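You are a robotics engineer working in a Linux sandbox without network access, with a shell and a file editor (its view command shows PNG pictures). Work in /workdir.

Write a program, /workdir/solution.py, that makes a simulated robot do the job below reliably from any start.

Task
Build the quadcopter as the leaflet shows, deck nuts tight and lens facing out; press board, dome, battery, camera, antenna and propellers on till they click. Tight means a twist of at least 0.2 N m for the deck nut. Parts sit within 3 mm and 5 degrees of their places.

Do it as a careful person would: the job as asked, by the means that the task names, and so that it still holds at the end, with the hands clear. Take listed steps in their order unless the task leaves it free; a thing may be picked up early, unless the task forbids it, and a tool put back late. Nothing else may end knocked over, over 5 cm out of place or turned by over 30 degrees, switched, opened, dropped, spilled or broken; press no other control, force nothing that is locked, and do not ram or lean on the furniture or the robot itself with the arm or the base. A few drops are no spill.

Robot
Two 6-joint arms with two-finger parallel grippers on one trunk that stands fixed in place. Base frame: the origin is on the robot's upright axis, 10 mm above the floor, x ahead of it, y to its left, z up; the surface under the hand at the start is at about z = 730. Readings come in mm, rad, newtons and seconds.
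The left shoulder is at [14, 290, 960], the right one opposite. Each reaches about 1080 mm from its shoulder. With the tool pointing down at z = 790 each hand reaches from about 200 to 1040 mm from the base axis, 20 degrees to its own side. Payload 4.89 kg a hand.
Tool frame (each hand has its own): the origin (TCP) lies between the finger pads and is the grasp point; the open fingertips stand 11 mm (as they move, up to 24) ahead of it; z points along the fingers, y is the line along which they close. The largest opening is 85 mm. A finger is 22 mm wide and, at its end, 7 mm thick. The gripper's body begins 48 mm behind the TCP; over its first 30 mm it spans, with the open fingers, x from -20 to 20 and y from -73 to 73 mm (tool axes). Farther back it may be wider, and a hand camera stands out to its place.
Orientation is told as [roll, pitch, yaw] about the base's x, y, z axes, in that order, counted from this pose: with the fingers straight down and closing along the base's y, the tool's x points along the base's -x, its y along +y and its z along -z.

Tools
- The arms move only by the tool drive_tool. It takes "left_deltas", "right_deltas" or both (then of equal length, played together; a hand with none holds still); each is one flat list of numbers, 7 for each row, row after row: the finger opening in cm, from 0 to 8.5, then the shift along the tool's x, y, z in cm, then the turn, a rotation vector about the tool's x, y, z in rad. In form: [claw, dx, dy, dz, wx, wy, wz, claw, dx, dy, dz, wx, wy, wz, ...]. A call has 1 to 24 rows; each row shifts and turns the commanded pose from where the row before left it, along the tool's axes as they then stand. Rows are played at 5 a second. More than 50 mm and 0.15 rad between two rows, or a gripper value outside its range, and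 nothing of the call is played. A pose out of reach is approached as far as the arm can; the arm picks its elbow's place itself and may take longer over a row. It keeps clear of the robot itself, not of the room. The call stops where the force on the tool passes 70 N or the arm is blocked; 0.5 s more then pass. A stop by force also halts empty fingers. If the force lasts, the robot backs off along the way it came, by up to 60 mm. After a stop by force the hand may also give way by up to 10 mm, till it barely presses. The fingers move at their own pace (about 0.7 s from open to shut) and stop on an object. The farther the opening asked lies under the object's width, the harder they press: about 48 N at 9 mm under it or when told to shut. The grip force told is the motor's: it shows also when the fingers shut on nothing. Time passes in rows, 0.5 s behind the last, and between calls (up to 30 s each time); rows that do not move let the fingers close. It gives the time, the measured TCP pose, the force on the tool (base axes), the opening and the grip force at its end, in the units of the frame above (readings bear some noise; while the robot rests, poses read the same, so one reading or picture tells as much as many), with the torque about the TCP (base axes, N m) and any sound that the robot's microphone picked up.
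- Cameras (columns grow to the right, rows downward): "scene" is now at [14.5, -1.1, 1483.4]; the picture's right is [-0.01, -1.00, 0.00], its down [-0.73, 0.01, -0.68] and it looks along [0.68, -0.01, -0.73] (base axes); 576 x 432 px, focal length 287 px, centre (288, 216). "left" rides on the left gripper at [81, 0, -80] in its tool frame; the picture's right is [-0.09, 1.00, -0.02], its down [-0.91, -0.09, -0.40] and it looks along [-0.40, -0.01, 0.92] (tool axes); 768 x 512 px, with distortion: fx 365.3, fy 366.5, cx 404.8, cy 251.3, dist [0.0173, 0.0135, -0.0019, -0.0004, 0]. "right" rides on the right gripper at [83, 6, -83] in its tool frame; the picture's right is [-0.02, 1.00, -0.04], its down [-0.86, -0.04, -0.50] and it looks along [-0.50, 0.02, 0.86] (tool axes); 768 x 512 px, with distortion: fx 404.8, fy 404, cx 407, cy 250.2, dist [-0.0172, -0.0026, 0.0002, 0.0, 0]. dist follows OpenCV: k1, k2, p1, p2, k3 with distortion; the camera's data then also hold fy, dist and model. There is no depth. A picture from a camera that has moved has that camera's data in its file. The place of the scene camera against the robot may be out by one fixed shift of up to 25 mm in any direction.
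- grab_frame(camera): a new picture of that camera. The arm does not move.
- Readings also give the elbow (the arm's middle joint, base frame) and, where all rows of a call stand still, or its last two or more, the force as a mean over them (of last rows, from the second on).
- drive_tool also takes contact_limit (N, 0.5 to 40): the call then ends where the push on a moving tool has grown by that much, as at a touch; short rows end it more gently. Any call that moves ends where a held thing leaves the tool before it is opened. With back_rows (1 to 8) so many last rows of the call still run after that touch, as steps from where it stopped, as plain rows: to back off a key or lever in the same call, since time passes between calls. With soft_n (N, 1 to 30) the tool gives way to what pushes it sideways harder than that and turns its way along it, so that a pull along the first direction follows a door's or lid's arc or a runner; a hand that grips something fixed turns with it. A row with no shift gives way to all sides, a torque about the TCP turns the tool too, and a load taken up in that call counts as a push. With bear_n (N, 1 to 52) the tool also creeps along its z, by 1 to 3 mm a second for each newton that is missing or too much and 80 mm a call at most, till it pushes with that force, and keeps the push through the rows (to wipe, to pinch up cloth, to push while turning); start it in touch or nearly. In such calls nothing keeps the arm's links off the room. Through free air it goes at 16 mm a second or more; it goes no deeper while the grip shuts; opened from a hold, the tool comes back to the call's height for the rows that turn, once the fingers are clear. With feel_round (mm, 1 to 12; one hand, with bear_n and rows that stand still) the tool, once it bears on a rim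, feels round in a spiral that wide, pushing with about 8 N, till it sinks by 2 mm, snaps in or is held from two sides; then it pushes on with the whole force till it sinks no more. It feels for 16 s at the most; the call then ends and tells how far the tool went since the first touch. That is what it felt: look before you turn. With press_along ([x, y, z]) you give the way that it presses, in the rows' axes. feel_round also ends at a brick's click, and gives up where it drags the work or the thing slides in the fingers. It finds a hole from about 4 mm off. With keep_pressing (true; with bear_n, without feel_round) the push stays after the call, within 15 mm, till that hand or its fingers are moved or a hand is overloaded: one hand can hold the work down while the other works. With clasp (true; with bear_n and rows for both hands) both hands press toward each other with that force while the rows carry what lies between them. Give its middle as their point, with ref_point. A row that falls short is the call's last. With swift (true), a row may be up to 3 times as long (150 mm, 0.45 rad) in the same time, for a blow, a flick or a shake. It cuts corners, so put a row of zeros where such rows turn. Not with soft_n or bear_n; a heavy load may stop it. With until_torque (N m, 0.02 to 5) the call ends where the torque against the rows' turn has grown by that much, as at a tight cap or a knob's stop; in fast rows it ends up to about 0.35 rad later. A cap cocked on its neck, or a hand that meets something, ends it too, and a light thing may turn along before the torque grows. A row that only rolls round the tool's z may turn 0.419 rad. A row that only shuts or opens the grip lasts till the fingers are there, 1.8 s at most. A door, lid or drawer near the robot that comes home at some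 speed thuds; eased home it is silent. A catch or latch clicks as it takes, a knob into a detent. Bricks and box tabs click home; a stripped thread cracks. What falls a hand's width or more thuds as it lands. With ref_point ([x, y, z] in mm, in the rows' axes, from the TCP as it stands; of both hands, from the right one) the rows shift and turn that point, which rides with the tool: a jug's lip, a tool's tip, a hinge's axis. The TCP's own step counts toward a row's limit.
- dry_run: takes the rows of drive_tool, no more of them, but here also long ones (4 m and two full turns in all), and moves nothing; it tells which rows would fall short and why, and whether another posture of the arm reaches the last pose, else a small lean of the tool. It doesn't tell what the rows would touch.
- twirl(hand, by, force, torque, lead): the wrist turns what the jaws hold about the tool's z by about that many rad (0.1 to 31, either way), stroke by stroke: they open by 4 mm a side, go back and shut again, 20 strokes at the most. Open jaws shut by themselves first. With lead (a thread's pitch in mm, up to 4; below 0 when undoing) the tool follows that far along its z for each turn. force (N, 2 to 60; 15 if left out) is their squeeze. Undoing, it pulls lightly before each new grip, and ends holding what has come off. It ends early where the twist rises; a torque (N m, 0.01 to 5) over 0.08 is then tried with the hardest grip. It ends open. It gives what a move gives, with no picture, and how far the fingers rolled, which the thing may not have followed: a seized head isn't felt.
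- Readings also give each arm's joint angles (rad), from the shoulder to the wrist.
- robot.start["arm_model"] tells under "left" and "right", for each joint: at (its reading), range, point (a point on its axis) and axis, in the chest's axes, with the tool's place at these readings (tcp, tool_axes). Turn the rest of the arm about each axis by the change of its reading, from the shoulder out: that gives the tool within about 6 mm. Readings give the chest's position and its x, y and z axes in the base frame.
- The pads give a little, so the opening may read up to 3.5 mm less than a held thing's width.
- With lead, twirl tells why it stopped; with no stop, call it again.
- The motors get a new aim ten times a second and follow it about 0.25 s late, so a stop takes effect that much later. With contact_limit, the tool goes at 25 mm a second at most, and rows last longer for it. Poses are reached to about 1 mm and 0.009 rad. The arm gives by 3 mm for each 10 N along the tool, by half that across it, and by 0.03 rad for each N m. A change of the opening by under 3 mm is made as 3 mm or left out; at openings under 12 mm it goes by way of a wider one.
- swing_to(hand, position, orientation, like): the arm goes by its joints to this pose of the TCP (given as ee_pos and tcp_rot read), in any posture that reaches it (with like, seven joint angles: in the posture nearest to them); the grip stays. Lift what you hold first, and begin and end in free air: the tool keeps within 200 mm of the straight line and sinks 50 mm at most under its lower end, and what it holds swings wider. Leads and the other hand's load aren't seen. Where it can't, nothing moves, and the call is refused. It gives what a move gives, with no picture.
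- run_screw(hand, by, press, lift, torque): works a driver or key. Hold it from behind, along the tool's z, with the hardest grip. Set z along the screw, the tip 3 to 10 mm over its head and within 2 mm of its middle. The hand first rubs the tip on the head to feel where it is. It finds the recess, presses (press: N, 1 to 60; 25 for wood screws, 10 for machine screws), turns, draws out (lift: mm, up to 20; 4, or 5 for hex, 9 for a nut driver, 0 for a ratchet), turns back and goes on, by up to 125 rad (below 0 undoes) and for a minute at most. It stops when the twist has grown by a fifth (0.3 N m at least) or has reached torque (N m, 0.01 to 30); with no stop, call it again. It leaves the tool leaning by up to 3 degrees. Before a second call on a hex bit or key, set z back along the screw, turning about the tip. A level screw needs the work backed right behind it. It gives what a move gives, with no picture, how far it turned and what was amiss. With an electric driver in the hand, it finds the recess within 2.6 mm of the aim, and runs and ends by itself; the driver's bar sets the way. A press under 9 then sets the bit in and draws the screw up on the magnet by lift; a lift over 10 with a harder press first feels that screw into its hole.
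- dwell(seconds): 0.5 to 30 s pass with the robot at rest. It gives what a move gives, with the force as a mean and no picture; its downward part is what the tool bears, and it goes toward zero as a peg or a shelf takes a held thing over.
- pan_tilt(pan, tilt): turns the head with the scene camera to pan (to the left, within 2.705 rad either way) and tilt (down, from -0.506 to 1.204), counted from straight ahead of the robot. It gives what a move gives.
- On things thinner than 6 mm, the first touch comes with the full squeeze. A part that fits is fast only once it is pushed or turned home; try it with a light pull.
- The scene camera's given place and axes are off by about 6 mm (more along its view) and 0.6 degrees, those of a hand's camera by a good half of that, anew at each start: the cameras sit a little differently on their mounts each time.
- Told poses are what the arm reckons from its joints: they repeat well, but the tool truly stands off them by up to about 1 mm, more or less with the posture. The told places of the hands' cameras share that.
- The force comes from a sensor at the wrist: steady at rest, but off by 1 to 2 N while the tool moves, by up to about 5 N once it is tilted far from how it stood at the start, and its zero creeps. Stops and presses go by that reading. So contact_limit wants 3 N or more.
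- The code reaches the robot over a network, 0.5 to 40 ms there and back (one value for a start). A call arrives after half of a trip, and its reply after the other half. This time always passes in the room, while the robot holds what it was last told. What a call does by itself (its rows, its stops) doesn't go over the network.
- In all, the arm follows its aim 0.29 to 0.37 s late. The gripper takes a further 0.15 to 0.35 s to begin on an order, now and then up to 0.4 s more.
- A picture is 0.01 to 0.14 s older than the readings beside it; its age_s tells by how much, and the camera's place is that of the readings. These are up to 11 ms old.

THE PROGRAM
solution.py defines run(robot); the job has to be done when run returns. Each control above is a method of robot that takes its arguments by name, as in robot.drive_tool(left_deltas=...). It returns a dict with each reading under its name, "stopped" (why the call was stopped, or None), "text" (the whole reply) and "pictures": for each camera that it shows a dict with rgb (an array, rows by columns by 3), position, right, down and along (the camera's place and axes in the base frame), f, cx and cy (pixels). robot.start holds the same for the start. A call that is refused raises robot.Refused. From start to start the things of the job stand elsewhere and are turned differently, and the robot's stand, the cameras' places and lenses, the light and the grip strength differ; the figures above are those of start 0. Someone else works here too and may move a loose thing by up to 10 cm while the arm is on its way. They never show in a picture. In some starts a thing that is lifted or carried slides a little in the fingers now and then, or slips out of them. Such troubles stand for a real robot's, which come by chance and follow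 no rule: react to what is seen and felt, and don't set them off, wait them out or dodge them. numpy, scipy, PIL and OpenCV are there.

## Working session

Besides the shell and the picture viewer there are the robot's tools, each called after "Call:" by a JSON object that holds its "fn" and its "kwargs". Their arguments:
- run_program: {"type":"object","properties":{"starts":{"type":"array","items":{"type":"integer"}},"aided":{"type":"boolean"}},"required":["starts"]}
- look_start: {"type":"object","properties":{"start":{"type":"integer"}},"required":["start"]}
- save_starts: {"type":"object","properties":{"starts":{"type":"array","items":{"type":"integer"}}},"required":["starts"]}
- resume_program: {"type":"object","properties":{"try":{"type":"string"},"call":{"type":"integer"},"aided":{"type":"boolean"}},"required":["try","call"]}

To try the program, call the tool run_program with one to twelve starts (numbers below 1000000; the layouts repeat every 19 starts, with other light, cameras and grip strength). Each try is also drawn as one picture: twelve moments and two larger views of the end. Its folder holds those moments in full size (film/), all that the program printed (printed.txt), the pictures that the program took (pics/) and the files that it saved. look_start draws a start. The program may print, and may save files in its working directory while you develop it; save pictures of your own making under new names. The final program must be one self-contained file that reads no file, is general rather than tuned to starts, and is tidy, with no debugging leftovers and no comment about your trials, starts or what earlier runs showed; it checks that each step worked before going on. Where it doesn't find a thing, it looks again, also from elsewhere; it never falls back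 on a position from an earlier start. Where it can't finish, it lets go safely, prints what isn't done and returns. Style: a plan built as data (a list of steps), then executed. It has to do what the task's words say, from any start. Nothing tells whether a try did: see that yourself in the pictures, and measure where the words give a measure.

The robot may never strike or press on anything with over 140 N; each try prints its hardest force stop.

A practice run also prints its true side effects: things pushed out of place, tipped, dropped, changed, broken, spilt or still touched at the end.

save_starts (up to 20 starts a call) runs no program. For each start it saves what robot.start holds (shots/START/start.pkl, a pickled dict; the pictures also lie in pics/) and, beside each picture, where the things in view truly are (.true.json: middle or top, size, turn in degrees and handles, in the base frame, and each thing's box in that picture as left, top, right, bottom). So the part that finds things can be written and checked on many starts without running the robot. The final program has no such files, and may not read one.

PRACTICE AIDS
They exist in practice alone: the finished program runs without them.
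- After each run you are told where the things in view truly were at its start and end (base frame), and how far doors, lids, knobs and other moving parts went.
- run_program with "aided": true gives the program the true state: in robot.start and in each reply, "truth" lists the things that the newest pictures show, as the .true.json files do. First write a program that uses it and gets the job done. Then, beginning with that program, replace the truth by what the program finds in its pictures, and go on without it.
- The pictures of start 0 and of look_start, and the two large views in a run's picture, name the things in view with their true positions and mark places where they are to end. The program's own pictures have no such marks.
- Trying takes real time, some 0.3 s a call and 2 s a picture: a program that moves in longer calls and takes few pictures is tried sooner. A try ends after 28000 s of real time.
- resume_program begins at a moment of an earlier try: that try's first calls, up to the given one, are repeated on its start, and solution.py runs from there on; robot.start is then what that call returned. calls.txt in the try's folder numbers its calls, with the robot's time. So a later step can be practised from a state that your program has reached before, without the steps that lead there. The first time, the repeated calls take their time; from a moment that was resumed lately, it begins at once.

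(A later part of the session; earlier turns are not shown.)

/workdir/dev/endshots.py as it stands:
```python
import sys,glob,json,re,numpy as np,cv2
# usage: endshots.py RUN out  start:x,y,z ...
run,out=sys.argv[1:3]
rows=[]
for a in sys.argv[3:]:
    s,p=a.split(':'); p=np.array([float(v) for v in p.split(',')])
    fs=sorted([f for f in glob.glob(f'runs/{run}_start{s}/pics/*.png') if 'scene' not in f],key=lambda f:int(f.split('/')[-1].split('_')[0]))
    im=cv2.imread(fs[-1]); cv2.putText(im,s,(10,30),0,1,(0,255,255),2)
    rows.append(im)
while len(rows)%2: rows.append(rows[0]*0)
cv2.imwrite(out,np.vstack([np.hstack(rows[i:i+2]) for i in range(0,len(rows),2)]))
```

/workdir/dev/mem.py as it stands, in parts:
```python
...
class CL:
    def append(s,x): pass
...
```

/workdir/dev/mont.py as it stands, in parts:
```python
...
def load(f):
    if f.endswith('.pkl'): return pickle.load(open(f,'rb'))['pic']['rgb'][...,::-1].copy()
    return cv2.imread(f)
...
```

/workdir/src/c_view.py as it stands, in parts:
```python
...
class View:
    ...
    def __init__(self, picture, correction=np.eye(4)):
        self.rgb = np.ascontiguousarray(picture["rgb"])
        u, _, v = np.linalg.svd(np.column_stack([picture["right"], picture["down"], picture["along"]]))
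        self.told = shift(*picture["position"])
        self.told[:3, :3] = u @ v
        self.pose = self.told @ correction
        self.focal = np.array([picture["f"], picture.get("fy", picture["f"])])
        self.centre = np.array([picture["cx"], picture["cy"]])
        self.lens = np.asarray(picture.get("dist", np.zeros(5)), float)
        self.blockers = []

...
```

View /tmp/end054.png

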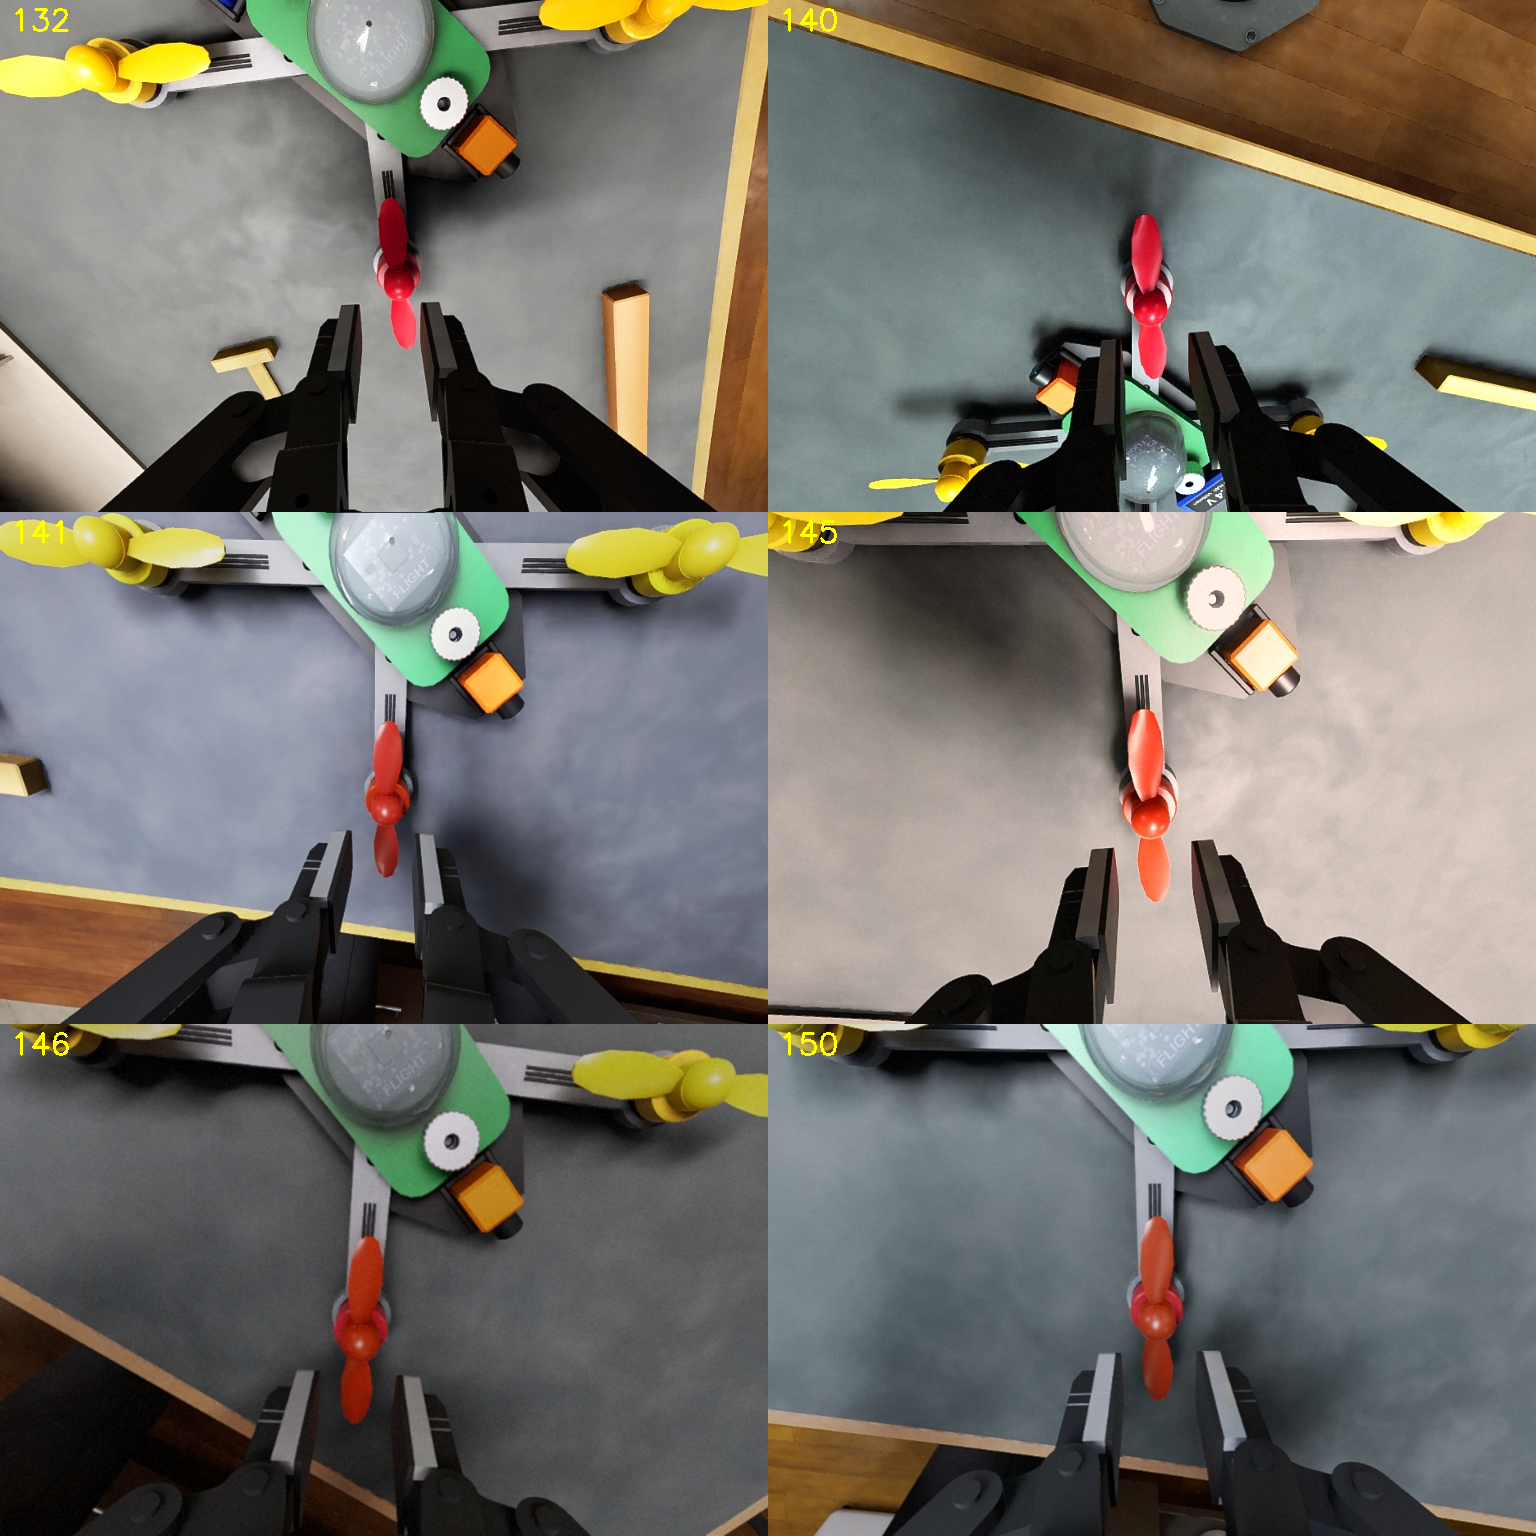

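```bash
cd /workdir && cat > dev/rear.py <<'E'
import sys,glob,json,numpy as np,cv2
# usage: rear.py RUN out start:x,y,z ... : crops of the last pictures that have the point in their upper part
run,out=sys.argv[1:3]
rows=[]
for a in sys.argv[3:]:
    s,p=a.split(':'); p=np.array([float(v) for v in p.split(',')])
    fs=sorted([f for f in glob.glob(f'runs/{run}_start{s}/pics/*.png') if 'scene' not in f],key=lambda f:-int(f.split('/')[-1].split('_')[0]))
    row=[]
    for f in fs:
        try: j=json.load(open(f[:-4]+'.json'))
        except Exception as e: continue
        d=p-np.array(j['position']); z=d@j['along']
        u=j['cx']+j['f']*(d@j['right'])/z; v=j['cy']+j['f']*(d@j['down'])/z
        if 0<z<260 and 60<u<700 and 50<v<290:
            im=cv2.copyMakeBorder(cv2.imread(f),150,150,150,150,0)[int(v):int(v)+300,int(u):int(u)+300].copy()
            cv2.putText(im,s+' '+f.split('/')[-1][:-4],(5,20),0,.6,(0,255,255),2); row.append(im)
            if len(row)==2: break
    while len(row)<2: row.append(np.zeros((300,300,3),np.uint8))
    rows.append(np.hstack(row))
while len(rows)%2: rows.append(rows[0]*0)
cv2.imwrite(out,np.vstack([np.hstack(rows[i:i+2]) for i in range(0,len(rows),2)]))
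E
python dev/rear.py 054 /tmp/rear054.png 141:660,59,775 146:587,66,763 150:622,60,778 140:618,52,779
```

```text
(no output)
```

View /tmp/rear054.png

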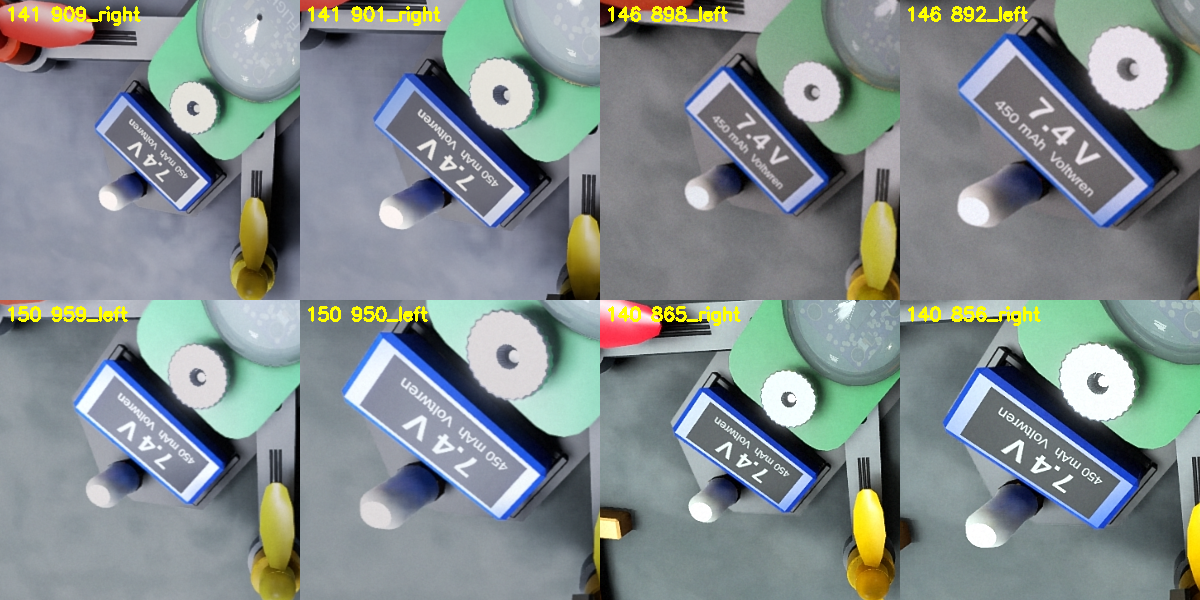

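Call:
{"fn": "run_program", "kwargs": {"starts": [133,134,135,136,137,138]}}

```text
start 133: the program ran to its end; ended at 2216 s after 1237 calls; force stops 0; side effects: none; picture: runs/055_start133/film.png
truly, at the start (base frame, mm): quadcopter frame middle [844.0, -77.0, 746.0], turned 83.0 degrees; red motor arm middle [693.0, 377.0, 747.0], turned 64.0 degrees; yellow motor arm middle [676.0, 30.0, 747.0], turned -20.0 degrees; red motor arm middle [770.0, 57.0, 747.0], turned -91.0 degrees; yellow motor arm middle [547.0, 11.0, 747.0], turned 92.0 degrees; deck plate middle [676.0, -112.0, 738.0], turned -135.0 degrees; deck nut middle [885.0, 272.0, 737.0], turned -125.0 degrees; deck nut middle [650.0, 262.0, 737.0], turned 72.0 degrees; flight board middle [847.0, 103.0, 736.0], turned -124.0 degrees; clear dome middle [572.0, -195.0, 747.0], turned -22.0 degrees; flight battery middle [740.0, -335.0, 741.0], turned 108.0 degrees; flight camera middle [778.0, -212.0, 741.0], turned -100.0 degrees; stub antenna middle [632.0, -422.0, 737.0], turned 111.0 degrees; red propeller middle [513.0, -283.0, 738.0], turned -89.0 degrees; yellow propeller middle [680.0, -251.0, 738.0], turned -25.0 degrees; red propeller middle [837.0, -305.0, 738.0], turned -93.0 degrees
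truly, at the end (base frame, mm): quadcopter frame middle [639.0, -8.0, 746.0], turned 27.0 degrees; red motor arm middle [624.0, -83.0, 753.0], turned -107.0 degrees; yellow motor arm middle [580.0, 3.0, 753.0], turned 162.0 degrees; red motor arm middle [665.0, 47.0, 753.0], turned 73.0 degrees; yellow motor arm middle [709.0, -39.0, 753.0], turned -19.0 degrees; deck plate middle [645.0, -17.0, 759.0], turned 27.0 degrees; deck nut middle [627.0, 16.0, 763.0], turned 78.0 degrees; deck nut middle [662.0, -52.0, 763.0], turned 65.0 degrees; flight board middle [645.0, -17.0, 766.0], turned 27.0 degrees; clear dome middle [645.0, -17.0, 773.0], turned -6.0 degrees; flight battery middle [614.0, 42.0, 754.0], turned -153.0 degrees; flight camera middle [677.0, -81.0, 755.0], turned 27.0 degrees; stub antenna middle [602.0, 65.0, 761.0], turned 27.0 degrees; red propeller middle [613.0, -120.0, 775.0], turned -107.0 degrees; yellow propeller middle [746.0, -52.0, 775.0], turned -18.0 degrees; red propeller middle [676.0, 85.0, 775.0], turned 73.0 degrees
Setback: the red arm has shifted in the fingers
Setback: the red arm is not well between the fingers
Setback: the board has slipped out of the fingers
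Setback: the board has slipped out of the fingers
Setback: the red propeller does not seem to sit on its seat
Setback: the yellow propeller has slipped out of the fingers

start 134: the program ran to its end; ended at 1684 s after 980 calls; force stops 0; side effects: none; picture: runs/055_start134/film.png
truly, at the start (base frame, mm): quadcopter frame middle [655.0, -160.0, 757.0], turned -99.0 degrees; red motor arm middle [655.0, 181.0, 759.0], turned 168.0 degrees; yellow motor arm middle [848.0, 112.0, 759.0], turned 97.0 degrees; red motor arm middle [527.0, -203.0, 759.0], turned -91.0 degrees; yellow motor arm middle [662.0, 85.0, 759.0], turned -85.0 degrees; deck plate middle [539.0, -61.0, 749.0], turned -160.0 degrees; deck nut middle [505.0, -626.0, 748.0], turned -174.0 degrees; deck nut middle [656.0, -18.0, 748.0], turned -118.0 degrees; flight board middle [724.0, -240.0, 747.0], turned 24.0 degrees; clear dome middle [500.0, -472.0, 758.0], turned -176.0 degrees; flight battery middle [430.0, -501.0, 752.0], turned 5.0 degrees; flight camera middle [529.0, -565.0, 752.0], turned -14.0 degrees; stub antenna middle [849.0, -156.0, 748.0], turned 77.0 degrees; red propeller middle [771.0, -300.0, 750.0], turned -5.0 degrees; yellow propeller middle [681.0, -562.0, 750.0], turned -7.0 degrees; red propeller middle [719.0, -476.0, 750.0], turned -123.0 degrees
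truly, at the end (base frame, mm): quadcopter frame middle [586.0, -163.0, 757.0], turned 169.0 degrees; red motor arm middle [531.0, -191.0, 764.0], turned -146.0 degrees; yellow motor arm middle [626.0, -210.0, 764.0], turned -56.0 degrees; red motor arm middle [645.0, -114.0, 764.0], turned 34.0 degrees; yellow motor arm middle [550.0, -95.0, 764.0], turned 123.0 degrees; deck plate middle [587.0, -152.0, 770.0], turned 169.0 degrees; deck nut middle [580.0, -190.0, 775.0], turned -2.0 degrees; deck nut middle [595.0, -114.0, 775.0], turned 111.0 degrees; clear dome middle [587.0, -152.0, 785.0], turned -111.0 degrees; flight battery middle [574.0, -219.0, 766.0], turned -12.0 degrees; flight camera middle [602.0, -82.0, 766.0], turned 167.0 degrees; stub antenna middle [569.0, -244.0, 772.0], turned 110.0 degrees; red propeller middle [498.0, -213.0, 787.0], turned -146.0 degrees; yellow propeller middle [649.0, -242.0, 787.0], turned -56.0 degrees; red propeller middle [678.0, -91.0, 787.0], turned -146.0 degrees; yellow propeller middle [528.0, -62.0, 787.0], turned -57.0 degrees
Setback: the antenna is not where it was

start 135: the program ran to its end; ended at 1656 s after 948 calls; force stops 0; side effects: none; picture: runs/055_start135/film.png
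truly, at the start (base frame, mm): quadcopter frame middle [619.0, -103.0, 746.0], turned -76.0 degrees; red motor arm middle [552.0, 372.0, 747.0], turned 16.0 degrees; yellow motor arm middle [749.0, 265.0, 747.0], turned 12.0 degrees; red motor arm middle [503.0, 43.0, 747.0], turned -92.0 degrees; yellow motor arm middle [633.0, 99.0, 747.0], turned -79.0 degrees; deck plate middle [733.0, 36.0, 745.0], turned -119.0 degrees; deck nut middle [802.0, 151.0, 737.0], turned -155.0 degrees; deck nut middle [502.0, -260.0, 737.0], turned 35.0 degrees; flight board middle [734.0, 19.0, 736.0], turned 162.0 degrees; clear dome middle [804.0, -70.0, 747.0], turned 168.0 degrees; flight battery middle [491.0, -190.0, 740.0], turned 63.0 degrees; flight camera middle [485.0, -101.0, 741.0], turned -102.0 degrees; stub antenna middle [658.0, 287.0, 737.0], turned 54.0 degrees; red propeller middle [607.0, -437.0, 738.0], turned -9.0 degrees; yellow propeller middle [609.0, -341.0, 738.0], turned 40.0 degrees; red propeller middle [735.0, -298.0, 738.0], turned -163.0 degrees
truly, at the end (base frame, mm): quadcopter frame middle [628.0, -118.0, 746.0], turned -167.0 degrees; red motor arm middle [590.0, -163.0, 752.0], turned -122.0 degrees; yellow motor arm middle [681.0, -143.0, 752.0], turned -32.0 degrees; red motor arm middle [660.0, -52.0, 752.0], turned 59.0 degrees; yellow motor arm middle [570.0, -73.0, 752.0], turned 147.0 degrees; deck plate middle [625.0, -108.0, 758.0], turned -167.0 degrees; deck nut middle [617.0, -72.0, 762.0], turned -145.0 degrees; deck nut middle [633.0, -144.0, 762.0], turned 12.0 degrees; clear dome middle [625.0, -108.0, 772.0], turned -135.0 degrees; flight battery middle [640.0, -171.0, 754.0], turned 12.0 degrees; flight camera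 middle [610.0, -42.0, 754.0], turned -168.0 degrees; stub antenna middle [645.0, -195.0, 760.0], turned 14.0 degrees; red propeller middle [570.0, -195.0, 774.0], turned -122.0 degrees; yellow propeller middle [539.0, -53.0, 774.0], turned 148.0 degrees; red propeller middle [679.0, -20.0, 774.0], turned -120.0 degrees; yellow propeller middle [712.0, -162.0, 774.0], turned -32.0 degrees
Setback: the antenna has slipped out of the fingers

start 136: the program ran to its end; ended at 1802 s after 1091 calls; force stops 0; side effects: none; picture: runs/055_start136/film.png
truly, at the start (base frame, mm): quadcopter frame middle [578.0, 87.0, 749.0], turned 84.0 degrees; red motor arm middle [667.0, 509.0, 750.0], turned 145.0 degrees; yellow motor arm middle [670.0, 208.0, 750.0], turned -104.0 degrees; red motor arm middle [757.0, 403.0, 750.0], turned 14.0 degrees; yellow motor arm middle [458.0, 290.0, 750.0], turned -1.0 degrees; deck plate middle [457.0, 159.0, 740.0], turned -179.0 degrees; deck nut middle [621.0, -41.0, 740.0], turned 60.0 degrees; deck nut middle [640.0, -234.0, 740.0], turned -94.0 degrees; flight board middle [821.0, 143.0, 739.0], turned 128.0 degrees; clear dome middle [521.0, -338.0, 749.0], turned 81.0 degrees; flight battery middle [721.0, -291.0, 743.0], turned -18.0 degrees; flight camera middle [526.0, -75.0, 744.0], turned 30.0 degrees; stub antenna middle [472.0, 66.0, 740.0], turned 121.0 degrees; red propeller middle [608.0, -112.0, 741.0], turned 90.0 degrees; yellow propeller middle [808.0, -219.0, 741.0], turned 53.0 degrees; red propeller middle [547.0, -251.0, 741.0], turned -35.0 degrees
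truly, at the end (base frame, mm): quadcopter frame middle [573.0, 120.0, 749.0], turned 36.0 degrees; red motor arm middle [569.0, 48.0, 755.0], turned -98.0 degrees; yellow motor arm middle [515.0, 123.0, 755.0], turned 171.0 degrees; red motor arm middle [589.0, 177.0, 755.0], turned 81.0 degrees; yellow motor arm middle [643.0, 101.0, 755.0], turned -10.0 degrees; deck plate middle [579.0, 112.0, 761.0], turned -144.0 degrees; deck nut middle [600.0, 82.0, 765.0], turned 29.0 degrees; deck nut middle [558.0, 141.0, 765.0], turned 102.0 degrees; clear dome middle [579.0, 112.0, 774.0], turned 120.0 degrees; flight battery middle [541.0, 164.0, 756.0], turned 36.0 degrees; flight camera middle [619.0, 57.0, 757.0], turned 35.0 degrees; stub antenna middle [527.0, 184.0, 762.0], turned 37.0 degrees; red propeller middle [564.0, 10.0, 777.0], turned -97.0 degrees; yellow propeller middle [680.0, 95.0, 777.0], turned -10.0 degrees; red propeller middle [595.0, 213.0, 777.0], turned 81.0 degrees; yellow propeller middle [478.0, 129.0, 777.0], turned 170.0 degrees
Setback: the deck plate is not where it was
Setback: the yellow arm has slipped out of the fingers
Setback: the board has slipped out of the fingers
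Setback: the yellow propeller has shifted in the fingers

start 137: the program ran to its end; ended at 1537 s after 888 calls; force stops 0; side effects: none; picture: runs/055_start137/film.png
truly, at the start (base frame, mm): quadcopter frame middle [668.0, 18.0, 754.0], turned -103.0 degrees; red motor arm middle [653.0, 409.0, 755.0], turned -36.0 degrees; yellow motor arm middle [641.0, 264.0, 761.0], turned -5.0 degrees; red motor arm middle [632.0, 205.0, 761.0], turned -9.0 degrees; yellow motor arm middle [554.0, 265.0, 755.0], turned 90.0 degrees; deck plate middle [824.0, 315.0, 746.0], turned -67.0 degrees; deck nut middle [722.0, 128.0, 745.0], turned 170.0 degrees; flight board middle [757.0, 100.0, 744.0], turned 92.0 degrees; clear dome middle [879.0, -63.0, 755.0], turned -167.0 degrees; flight battery middle [807.0, -388.0, 749.0], turned -98.0 degrees; flight camera middle [748.0, -140.0, 749.0], turned 147.0 degrees; stub antenna middle [559.0, 153.0, 745.0], turned 118.0 degrees; red propeller middle [796.0, -152.0, 747.0], turned 115.0 degrees; yellow propeller middle [580.0, -381.0, 747.0], turned 3.0 degrees; red propeller middle [743.0, -186.0, 747.0], turned -36.0 degrees; yellow propeller middle [808.0, -286.0, 747.0], turned -144.0 degrees
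truly, at the end (base frame, mm): quadcopter frame middle [655.0, -30.0, 754.0], turned -150.0 degrees; red motor arm middle [633.0, -84.0, 760.0], turned -105.0 degrees; yellow motor arm middle [713.0, -38.0, 761.0], turned -16.0 degrees; red motor arm middle [667.0, 42.0, 760.0], turned 75.0 degrees; yellow motor arm middle [587.0, -4.0, 760.0], turned 165.0 degrees; deck plate middle [649.0, -21.0, 766.0], turned -150.0 degrees; deck nut middle [631.0, 11.0, 770.0], turned -45.0 degrees; deck nut middle [668.0, -52.0, 770.0], turned -78.0 degrees; clear dome middle [649.0, -21.0, 780.0], turned 130.0 degrees; flight battery middle [682.0, -77.0, 762.0], turned -150.0 degrees; flight camera middle [616.0, 38.0, 762.0], turned -150.0 degrees; stub antenna middle [694.0, -98.0, 768.0], turned 87.0 degrees; red propeller middle [676.0, 78.0, 782.0], turned -105.0 degrees; yellow propeller middle [551.0, 6.0, 782.0], turned 165.0 degrees; red propeller middle [624.0, -120.0, 782.0], turned -105.0 degrees; yellow propeller middle [749.0, -48.0, 782.0], turned 164.0 degrees
Setback: the yellow arm has slipped out of the fingers

start 138: the program ran to its end; ended at 1543 s after 900 calls; force stops 0; side effects: none; picture: runs/055_start138/film.png
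truly, at the start (base frame, mm): quadcopter frame middle [556.0, 79.0, 749.0], turned -101.0 degrees; red motor arm middle [594.0, 429.0, 750.0], turned 113.0 degrees; yellow motor arm middle [413.0, 182.0, 750.0], turned -88.0 degrees; red motor arm middle [568.0, 179.0, 750.0], turned -141.0 degrees; yellow motor arm middle [453.0, 292.0, 750.0], turned -24.0 degrees; deck plate middle [729.0, 247.0, 741.0], turned 159.0 degrees; deck nut middle [580.0, 509.0, 741.0], turned 94.0 degrees; deck nut middle [573.0, -223.0, 741.0], turned 18.0 degrees; flight board middle [732.0, -134.0, 739.0], turned 50.0 degrees; clear dome middle [476.0, -306.0, 750.0], turned 12.0 degrees; flight battery middle [744.0, 120.0, 744.0], turned 152.0 degrees; flight camera middle [575.0, 240.0, 744.0], turned -11.0 degrees; stub antenna middle [420.0, -73.0, 741.0], turned 96.0 degrees; red propeller middle [556.0, 10.0, 742.0], turned 163.0 degrees; yellow propeller middle [431.0, 13.0, 742.0], turned 117.0 degrees; red propeller middle [503.0, -73.0, 742.0], turned -158.0 degrees
truly, at the end (base frame, mm): quadcopter frame middle [657.0, 43.0, 749.0], turned -148.0 degrees; red motor arm middle [637.0, -12.0, 756.0], turned -102.0 degrees; yellow motor arm middle [715.0, 38.0, 756.0], turned -12.0 degrees; red motor arm middle [666.0, 116.0, 756.0], turned 78.0 degrees; yellow motor arm middle [588.0, 67.0, 756.0], turned 166.0 degrees; deck plate middle [651.0, 51.0, 761.0], turned 32.0 degrees; deck nut middle [632.0, 83.0, 766.0], turned -64.0 degrees; clear dome middle [651.0, 51.0, 775.0], turned -2.0 degrees; flight battery middle [686.0, -3.0, 757.0], turned 32.0 degrees; flight camera middle [616.0, 109.0, 758.0], turned -149.0 degrees; stub antenna middle [698.0,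 -23.0, 763.0], turned 111.0 degrees; red propeller middle [673.0, 152.0, 777.0], turned -102.0 degrees; yellow propeller middle [752.0, 30.0, 777.0], turned -12.0 degrees; red propeller middle [630.0, -48.0, 777.0], turned 78.0 degrees; yellow propeller middle [552.0, 76.0, 777.0], turned 166.0 degrees; arm rest bar middle [468.0, 408.0, 741.0], turned -69.0 degrees
Setback: the yellow propeller has shifted in the fingers
Setback: the yellow propeller is not where it was
```

```bash
cd /workdir && cat > /tmp/chk.py <<'E'
import numpy as np
D={
132:((636,17),-146,[(648,81,79),(700,5,-11),(623,-47,-101),(572,30,168)],[(655,118,79),(736,-2,168),(616,-83,80),(536,38,-13)],(598,73,-145),(672,-36,34)),
140:((593,-9),-23,[(655,17,23),(568,54,111),(531,-33,-158),(618,-70,-68)],[(690,32,-157),(554,89,111),(495,-47,-155)],(566,-72,-24),(618,52,-23)),
141:((621,5),-36,[(687,16,10),(632,-61,-81),(555,-7,-170),(610,71,100)],[(725,23,10),(638,-98,99),(518,-13,10),(604,109,100)],(581,-51,-35),(660,59,-36)),
145:((587,-139),170,[(532,-180,-144),(628,-196,-54),(643,-100,36),(548,-84,125)],[(675,-77,-144),(650,-228,126),(500,-202,36),(526,-51,-55)],(600,-70,169),(576,-207,-10)),
146:((581,1),-5,[(631,45,41),(623,-49,-51),(531,-41,-140),(539,52,130)],[(502,-65,-140),(514,80,130),(659,69,-139),(646,-78,129)],(575,-66,-5),(587,66,175)),
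150:((600,-2),-20,[(540,-30,-155),(572,58,115),(660,26,25),(628,-61,-64)],[(694,42,-155),(556,92,115),(506,-46,25),(644,-96,-65)],(576,-66,-19),(622,60,-20)),
133:((645,-17),27,[(624,-83,-107),(580,3,162),(665,47,73),(709,-39,-19)],[(613,-120,-107),(746,-52,-18),(676,85,73)],(677,-81,27),(614,42,-153)),
134:((587,-152),169,[(531,-191,-146),(626,-210,-56),(645,-114,34),(550,-95,123)],[(498,-213,-146),(649,-242,-56),(678,-91,-146),(528,-62,-57)],(602,-82,167),(574,-219,-12)),
135:((625,-108),-167,[(590,-163,-122),(681,-143,-32),(660,-52,59),(570,-73,147)],[(570,-195,-122),(539,-53,148),(679,-20,-120),(712,-162,-32)],(610,-42,-168),(640,-171,12)),
136:((579,112),36,[(569,48,-98),(515,123,171),(589,177,81),(643,101,-10)],[(564,10,-97),(680,95,-10),(595,213,81),(478,129,170)],(619,57,35),(541,164,36)),
137:((649,-21),-150,[(633,-84,-105),(713,-38,-16),(667,42,75),(587,-4,165)],[(676,78,-105),(551,6,165),(624,-120,-105),(749,-48,164)],(616,38,-150),(682,-77,-150)),
138:((651,51),-148,[(637,-12,-102),(715,38,-12),(666,116,78),(588,67,166)],[(673,152,-102),(752,30,-12),(630,-48,78),(552,76,166)],(616,109,-149),(686,-3,32)),
}
w=lambda a,m:(a+m/2)%m-m/2
for s,(c,y,arms,props,cam,bat) in D.items():
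    def side(p,off,m):
        d=np.array(p[:2])-c; return np.hypot(*d)*np.radians(w(np.degrees(np.arctan2(d[1],d[0]))-y-off,m))
    print(s,'arm yaw',[w(a[2]-y-45,90) for a in arms],'prop yaw',[w(a[2]-y-45,90) for a in props],'prop side',np.round([side(p,45,90) for p in props],1),'cam',w(cam[2]-y,360),round(side(cam,0,90),1),'bat',w(bat[2]-y,180),round(side(bat,0,90),1))
E
python /tmp/chk.py
python dev/endshots.py 055 /tmp/end055.png 133:0,0,0 134:0,0,0 135:0,0,0 136:0,0,0 137:0,0,0 138:0,0,0
python dev/rear.py 055 /tmp/rear055.png 133:544,16,780 138:686,-3,765
```

```text
132 arm yaw [0.0, 0.0, 0.0, -1.0] prop yaw [0.0, -1.0, 1.0, -2.0] prop side [ 0.6  0.4 -0.6 -1.5] cam 1.0 0.2 bat 0.0 0.2
140 arm yaw [1.0, -1.0, 0.0, 0.0] prop yaw [1.0, -1.0, 3.0] prop side [ 1.7 -0.6 -1.5] cam -1.0 -0.2 bat 0.0 0.8
141 arm yaw [1.0, 0.0, 1.0, 1.0] prop yaw [1.0, 0.0, 1.0, 1.0] prop side [1.5 0.7 1.7 0.5] cam 1.0 0.6 bat 0.0 0.2
145 arm yaw [1.0, 1.0, 1.0, 0.0] prop yaw [1.0, 1.0, 1.0, 0.0] prop side [ 0.3  0.6  1.7 -0.5] cam -1.0 -0.8 bat 0.0 1.0
146 arm yaw [1.0, -1.0, 0.0, 0.0] prop yaw [0.0, 0.0, 1.0, -1.0] prop side [-0.2  0.5  2.  -1. ] cam 0.0 -0.1 bat 0.0 -0.3
150 arm yaw [0.0, 0.0, 0.0, 1.0] prop yaw [0.0, 0.0, 0.0, 0.0] prop side [0.2 0.2 0.2 0.2] cam 1.0 -0.7 bat 0.0 0.5
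133 arm yaw [1.0, 0.0, 1.0, -1.0] prop yaw [1.0, 0.0, 1.0] prop side [ 1.4 -2.1  2. ] cam 0.0 -0.5 bat 0.0 0.8
134 arm yaw [0.0, 0.0, 0.0, -1.0] prop yaw [0.0, 0.0, 0.0, -1.0] prop side [ 0.8  1.1 -0.3 -1.4] cam -2.0 -1.4 bat -1.0 0.0
135 arm yaw [0.0, 0.0, 1.0, -1.0] prop yaw [0.0, 0.0, 2.0, 0.0] prop side [-0.5 -1.1  0.8  0.3] cam -1.0 -0.2 bat -1.0 0.4
136 arm yaw [1.0, 0.0, 0.0, -1.0] prop yaw [2.0, -1.0, 0.0, -1.0] prop side [ 1.1 -1.  -0.  -1. ] cam -1.0 0.0 bat 0.0 0.2
137 arm yaw [0.0, -1.0, 0.0, 0.0] prop yaw [0.0, 0.0, 0.0, -1.0] prop side [-0.5 -0.7  1.5 -0.2] cam 0.0 -0.9 bat 0.0 0.6
138 arm yaw [1.0, 1.0, 1.0, -1.0] prop yaw [1.0, 1.0, 1.0, -1.0] prop side [ 1.3  2.3  1.8 -2.1] cam -1.0 -1.1 bat 0.0 1.1
```

View /tmp/end055.png

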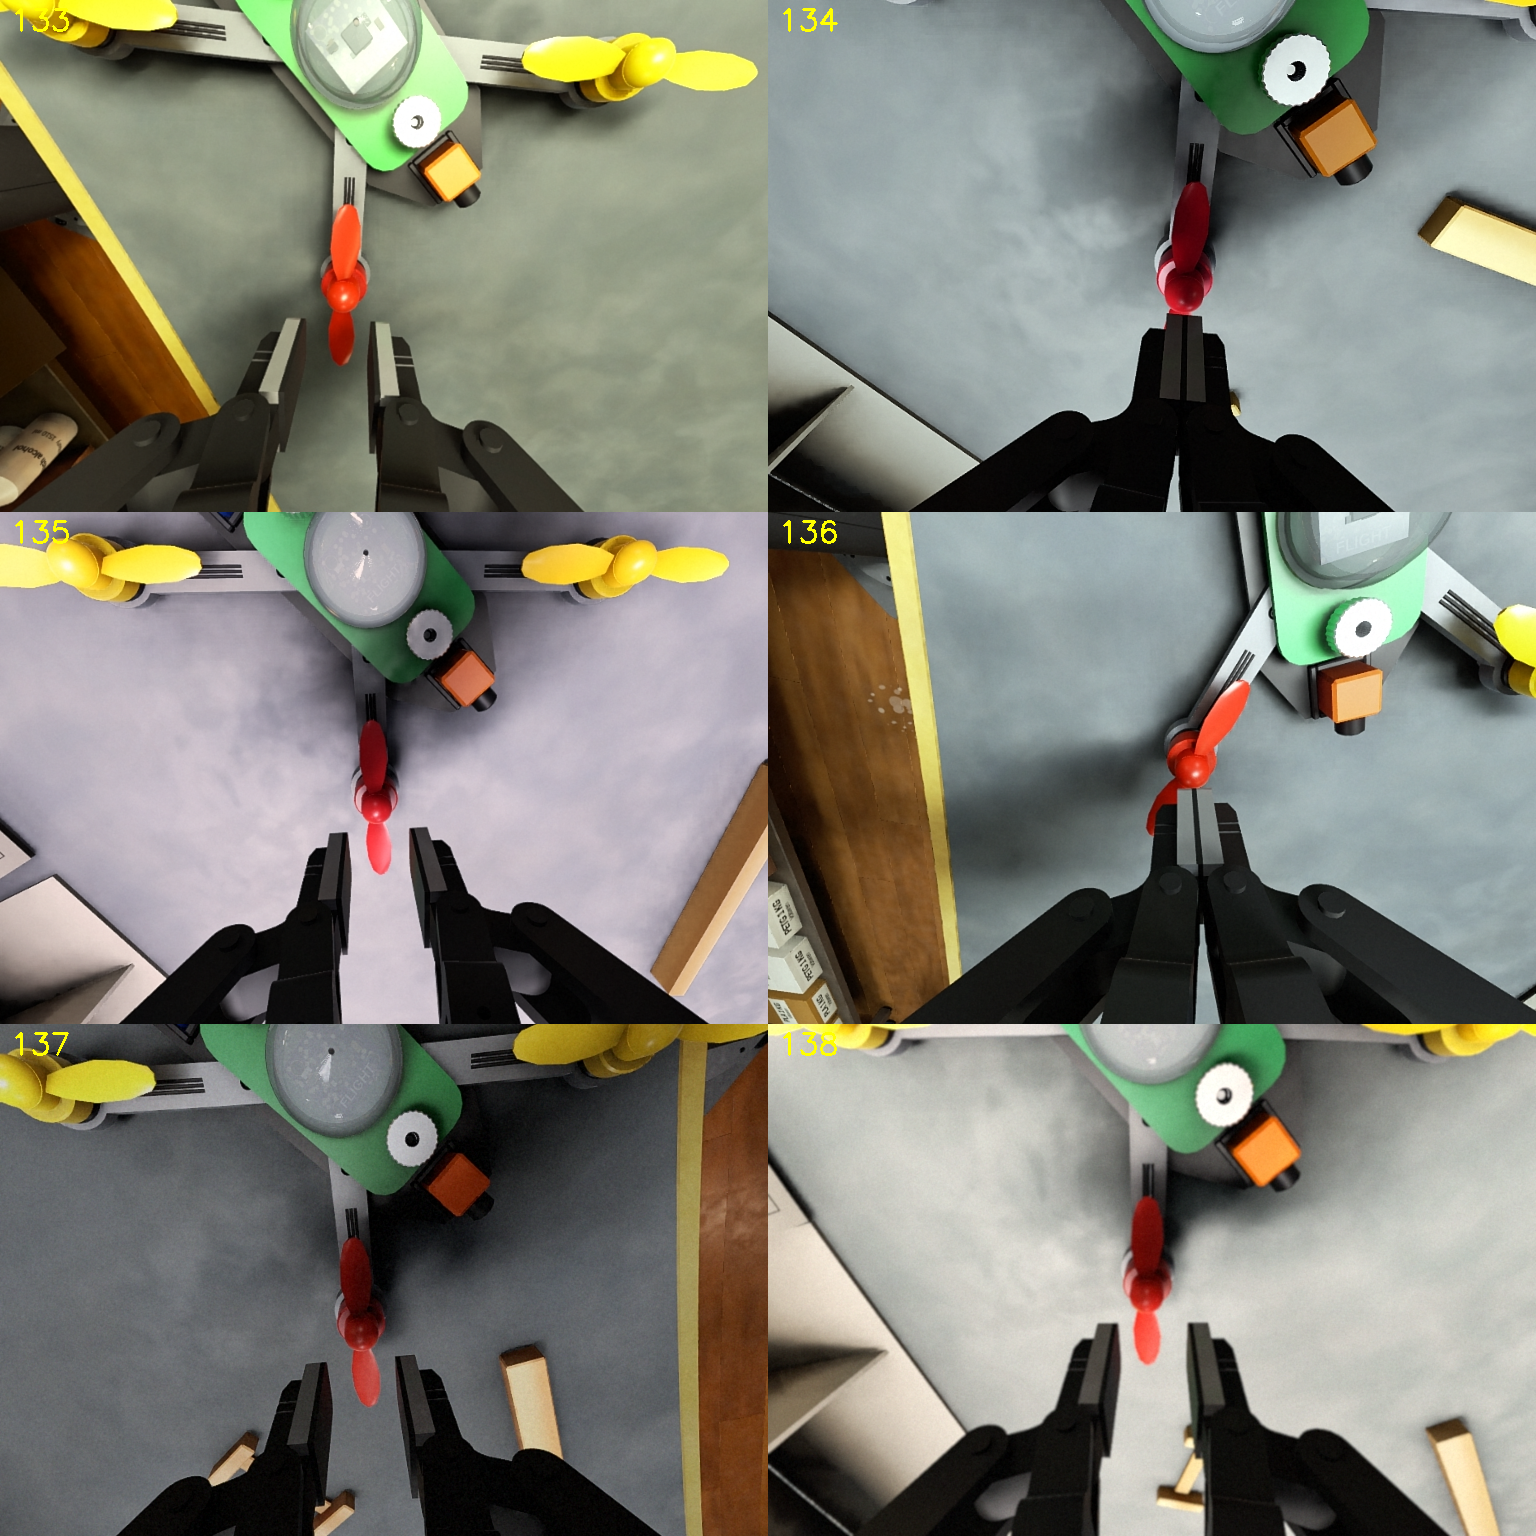

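View /tmp/rear055.png

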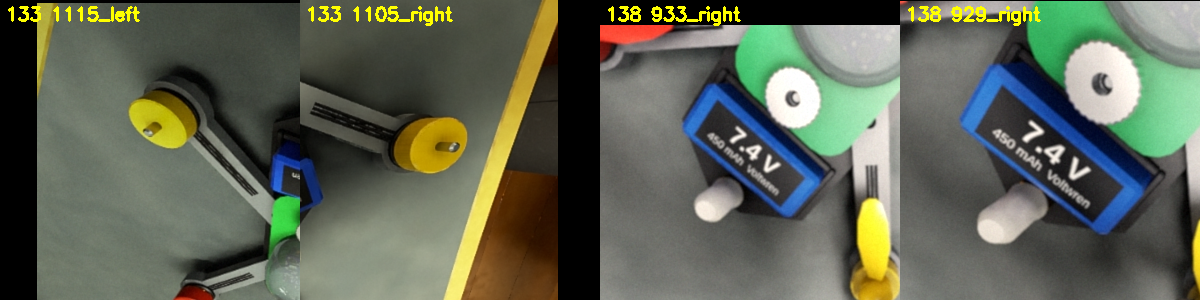

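Call:
{"fn": "run_program", "kwargs": {"starts": [139,142,143,144,147,148]}}

```text
start 139: the simulator could not run this start; take another

start 142: the simulator could not run this start; take another

start 143: the simulator could not run this start; take another

start 144: the simulator could not run this start; take another

start 147: the simulator could not run this start; take another

start 148: the simulator could not run this start; take another
```

```bash
cd /workdir && cmp solution.py solution_final_v1.py && echo same; df -h /workdir /tmp | cat; free -m; du -sh runs; ls runs | tail -8; ps aux --sort=-rss | head -5 | cut -c1-160
```

```text
same
Filesystem      Size  Used Avail Use% Mounted on
/dev/vda        252G   18G   64G  23% /
/dev/vda        252G   18G   64G  23% /
               total        used        free      shared  buff/cache   available
Mem:            3984         387        3590          13         262        3597
Swap:              0           0           0
17G	runs
055_start137
055_start138
056_start139
056_start142
056_start143
056_start144
056_start147
056_start148
USER       PID %CPU %MEM    VSZ   RSS TTY      STAT START   TIME COMMAND
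root         1  0.4  0.3  67836 14804 ?        S<Ll Jan04   8:15 /process_api --firecracker-init --addr 0.0.0.0:2024 --max-ws-buffer-size 32768 --block-local-co
agent    21111  0.0  0.1   7112  4208 ?        R    22:23   0:00 ps aux --sort=-rss
agent      449  0.0  0.0   6380  3860 ?        Ss   Jan04   0:01 bash /dev/fd/3
```

```bash
cd /workdir && for d in runs/056_*; do echo "== $d: $(ls $d | tr '\n' ' ') pics $(ls $d/pics 2>/dev/null | wc -l)"; cat $d/printed.txt 2>/dev/null | tail -5; tail -1 $d/calls.txt 2>/dev/null; ls -la --time-style=full-iso $d | sed -n 2,8p | cut -c24-; done
```

```text
== runs/056_start139: pics printed.txt solution.py  pics 190
ent   4096 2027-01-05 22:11:19.173400313 +0000 .
ent   4096 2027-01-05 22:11:18.657400337 +0000 ..
ent  16384 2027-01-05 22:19:35.478923990 +0000 .link
ent  12288 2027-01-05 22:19:32.826328012 +0000 pics
ent      0 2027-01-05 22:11:19.103589614 +0000 printed.txt
ent 122661 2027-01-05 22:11:18.665560173 +0000 solution.py
== runs/056_start142: pics printed.txt solution.py  pics 198
ent   4096 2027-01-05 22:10:29.233402556 +0000 .
ent   4096 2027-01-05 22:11:18.657400337 +0000 ..
ent  20480 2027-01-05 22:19:37.891235144 +0000 .link
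ent  12288 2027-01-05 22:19:37.468742340 +0000 pics
ent      0 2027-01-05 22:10:28.430228222 +0000 printed.txt
ent 122661 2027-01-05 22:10:27.694285385 +0000 solution.py
== runs/056_start143: pics printed.txt solution.py  pics 202
Setback: the red arm has slipped out of the fingers
ent   4096 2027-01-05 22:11:18.493400344 +0000 .
ent   4096 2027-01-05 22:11:18.657400337 +0000 ..
ent  20480 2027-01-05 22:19:37.979493380 +0000 .link
ent  12288 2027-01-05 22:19:33.009652629 +0000 pics
ent     52 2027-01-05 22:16:10.293320113 +0000 printed.txt
ent 122661 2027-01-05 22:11:17.985757042 +0000 solution.py
== runs/056_start144: pics printed.txt solution.py  pics 204
ent   4096 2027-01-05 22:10:27.777402622 +0000 .
ent   4096 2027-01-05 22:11:18.657400337 +0000 ..
ent  20480 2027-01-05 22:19:35.995263877 +0000 .link
ent  12288 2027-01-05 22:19:06.811918561 +0000 pics
ent      0 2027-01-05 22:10:27.724600974 +0000 printed.txt
ent 122661 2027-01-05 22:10:27.263834405 +0000 solution.py
== runs/056_start147: pics printed.txt solution.py  pics 186
Setback: the deck plate is not well between the fingers
Setback: the deck plate is not well between the fingers
Setback: the deck plate has slipped out of the fingers
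ent   4096 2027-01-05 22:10:25.513402723 +0000 .
ent   4096 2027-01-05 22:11:18.657400337 +0000 ..
ent  16384 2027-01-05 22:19:33.503112116 +0000 .link
ent  12288 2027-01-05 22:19:20.872205340 +0000 pics
ent    167 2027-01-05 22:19:04.765505494 +0000 printed.txt
ent 122661 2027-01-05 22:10:24.991442078 +0000 solution.py
== runs/056_start148: pics printed.txt solution.py  pics 180
Setback: the yellow arm has slipped out of the fingers
ent   4096 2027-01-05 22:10:26.417402683 +0000 .
ent   4096 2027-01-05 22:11:18.657400337 +0000 ..
ent  12288 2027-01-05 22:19:58.709773866 +0000 .link
ent  12288 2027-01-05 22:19:25.445503145 +0000 pics
ent     55 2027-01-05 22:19:07.265379292 +0000 printed.txt
ent 122661 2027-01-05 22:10:25.878002407 +0000 solution.py
```

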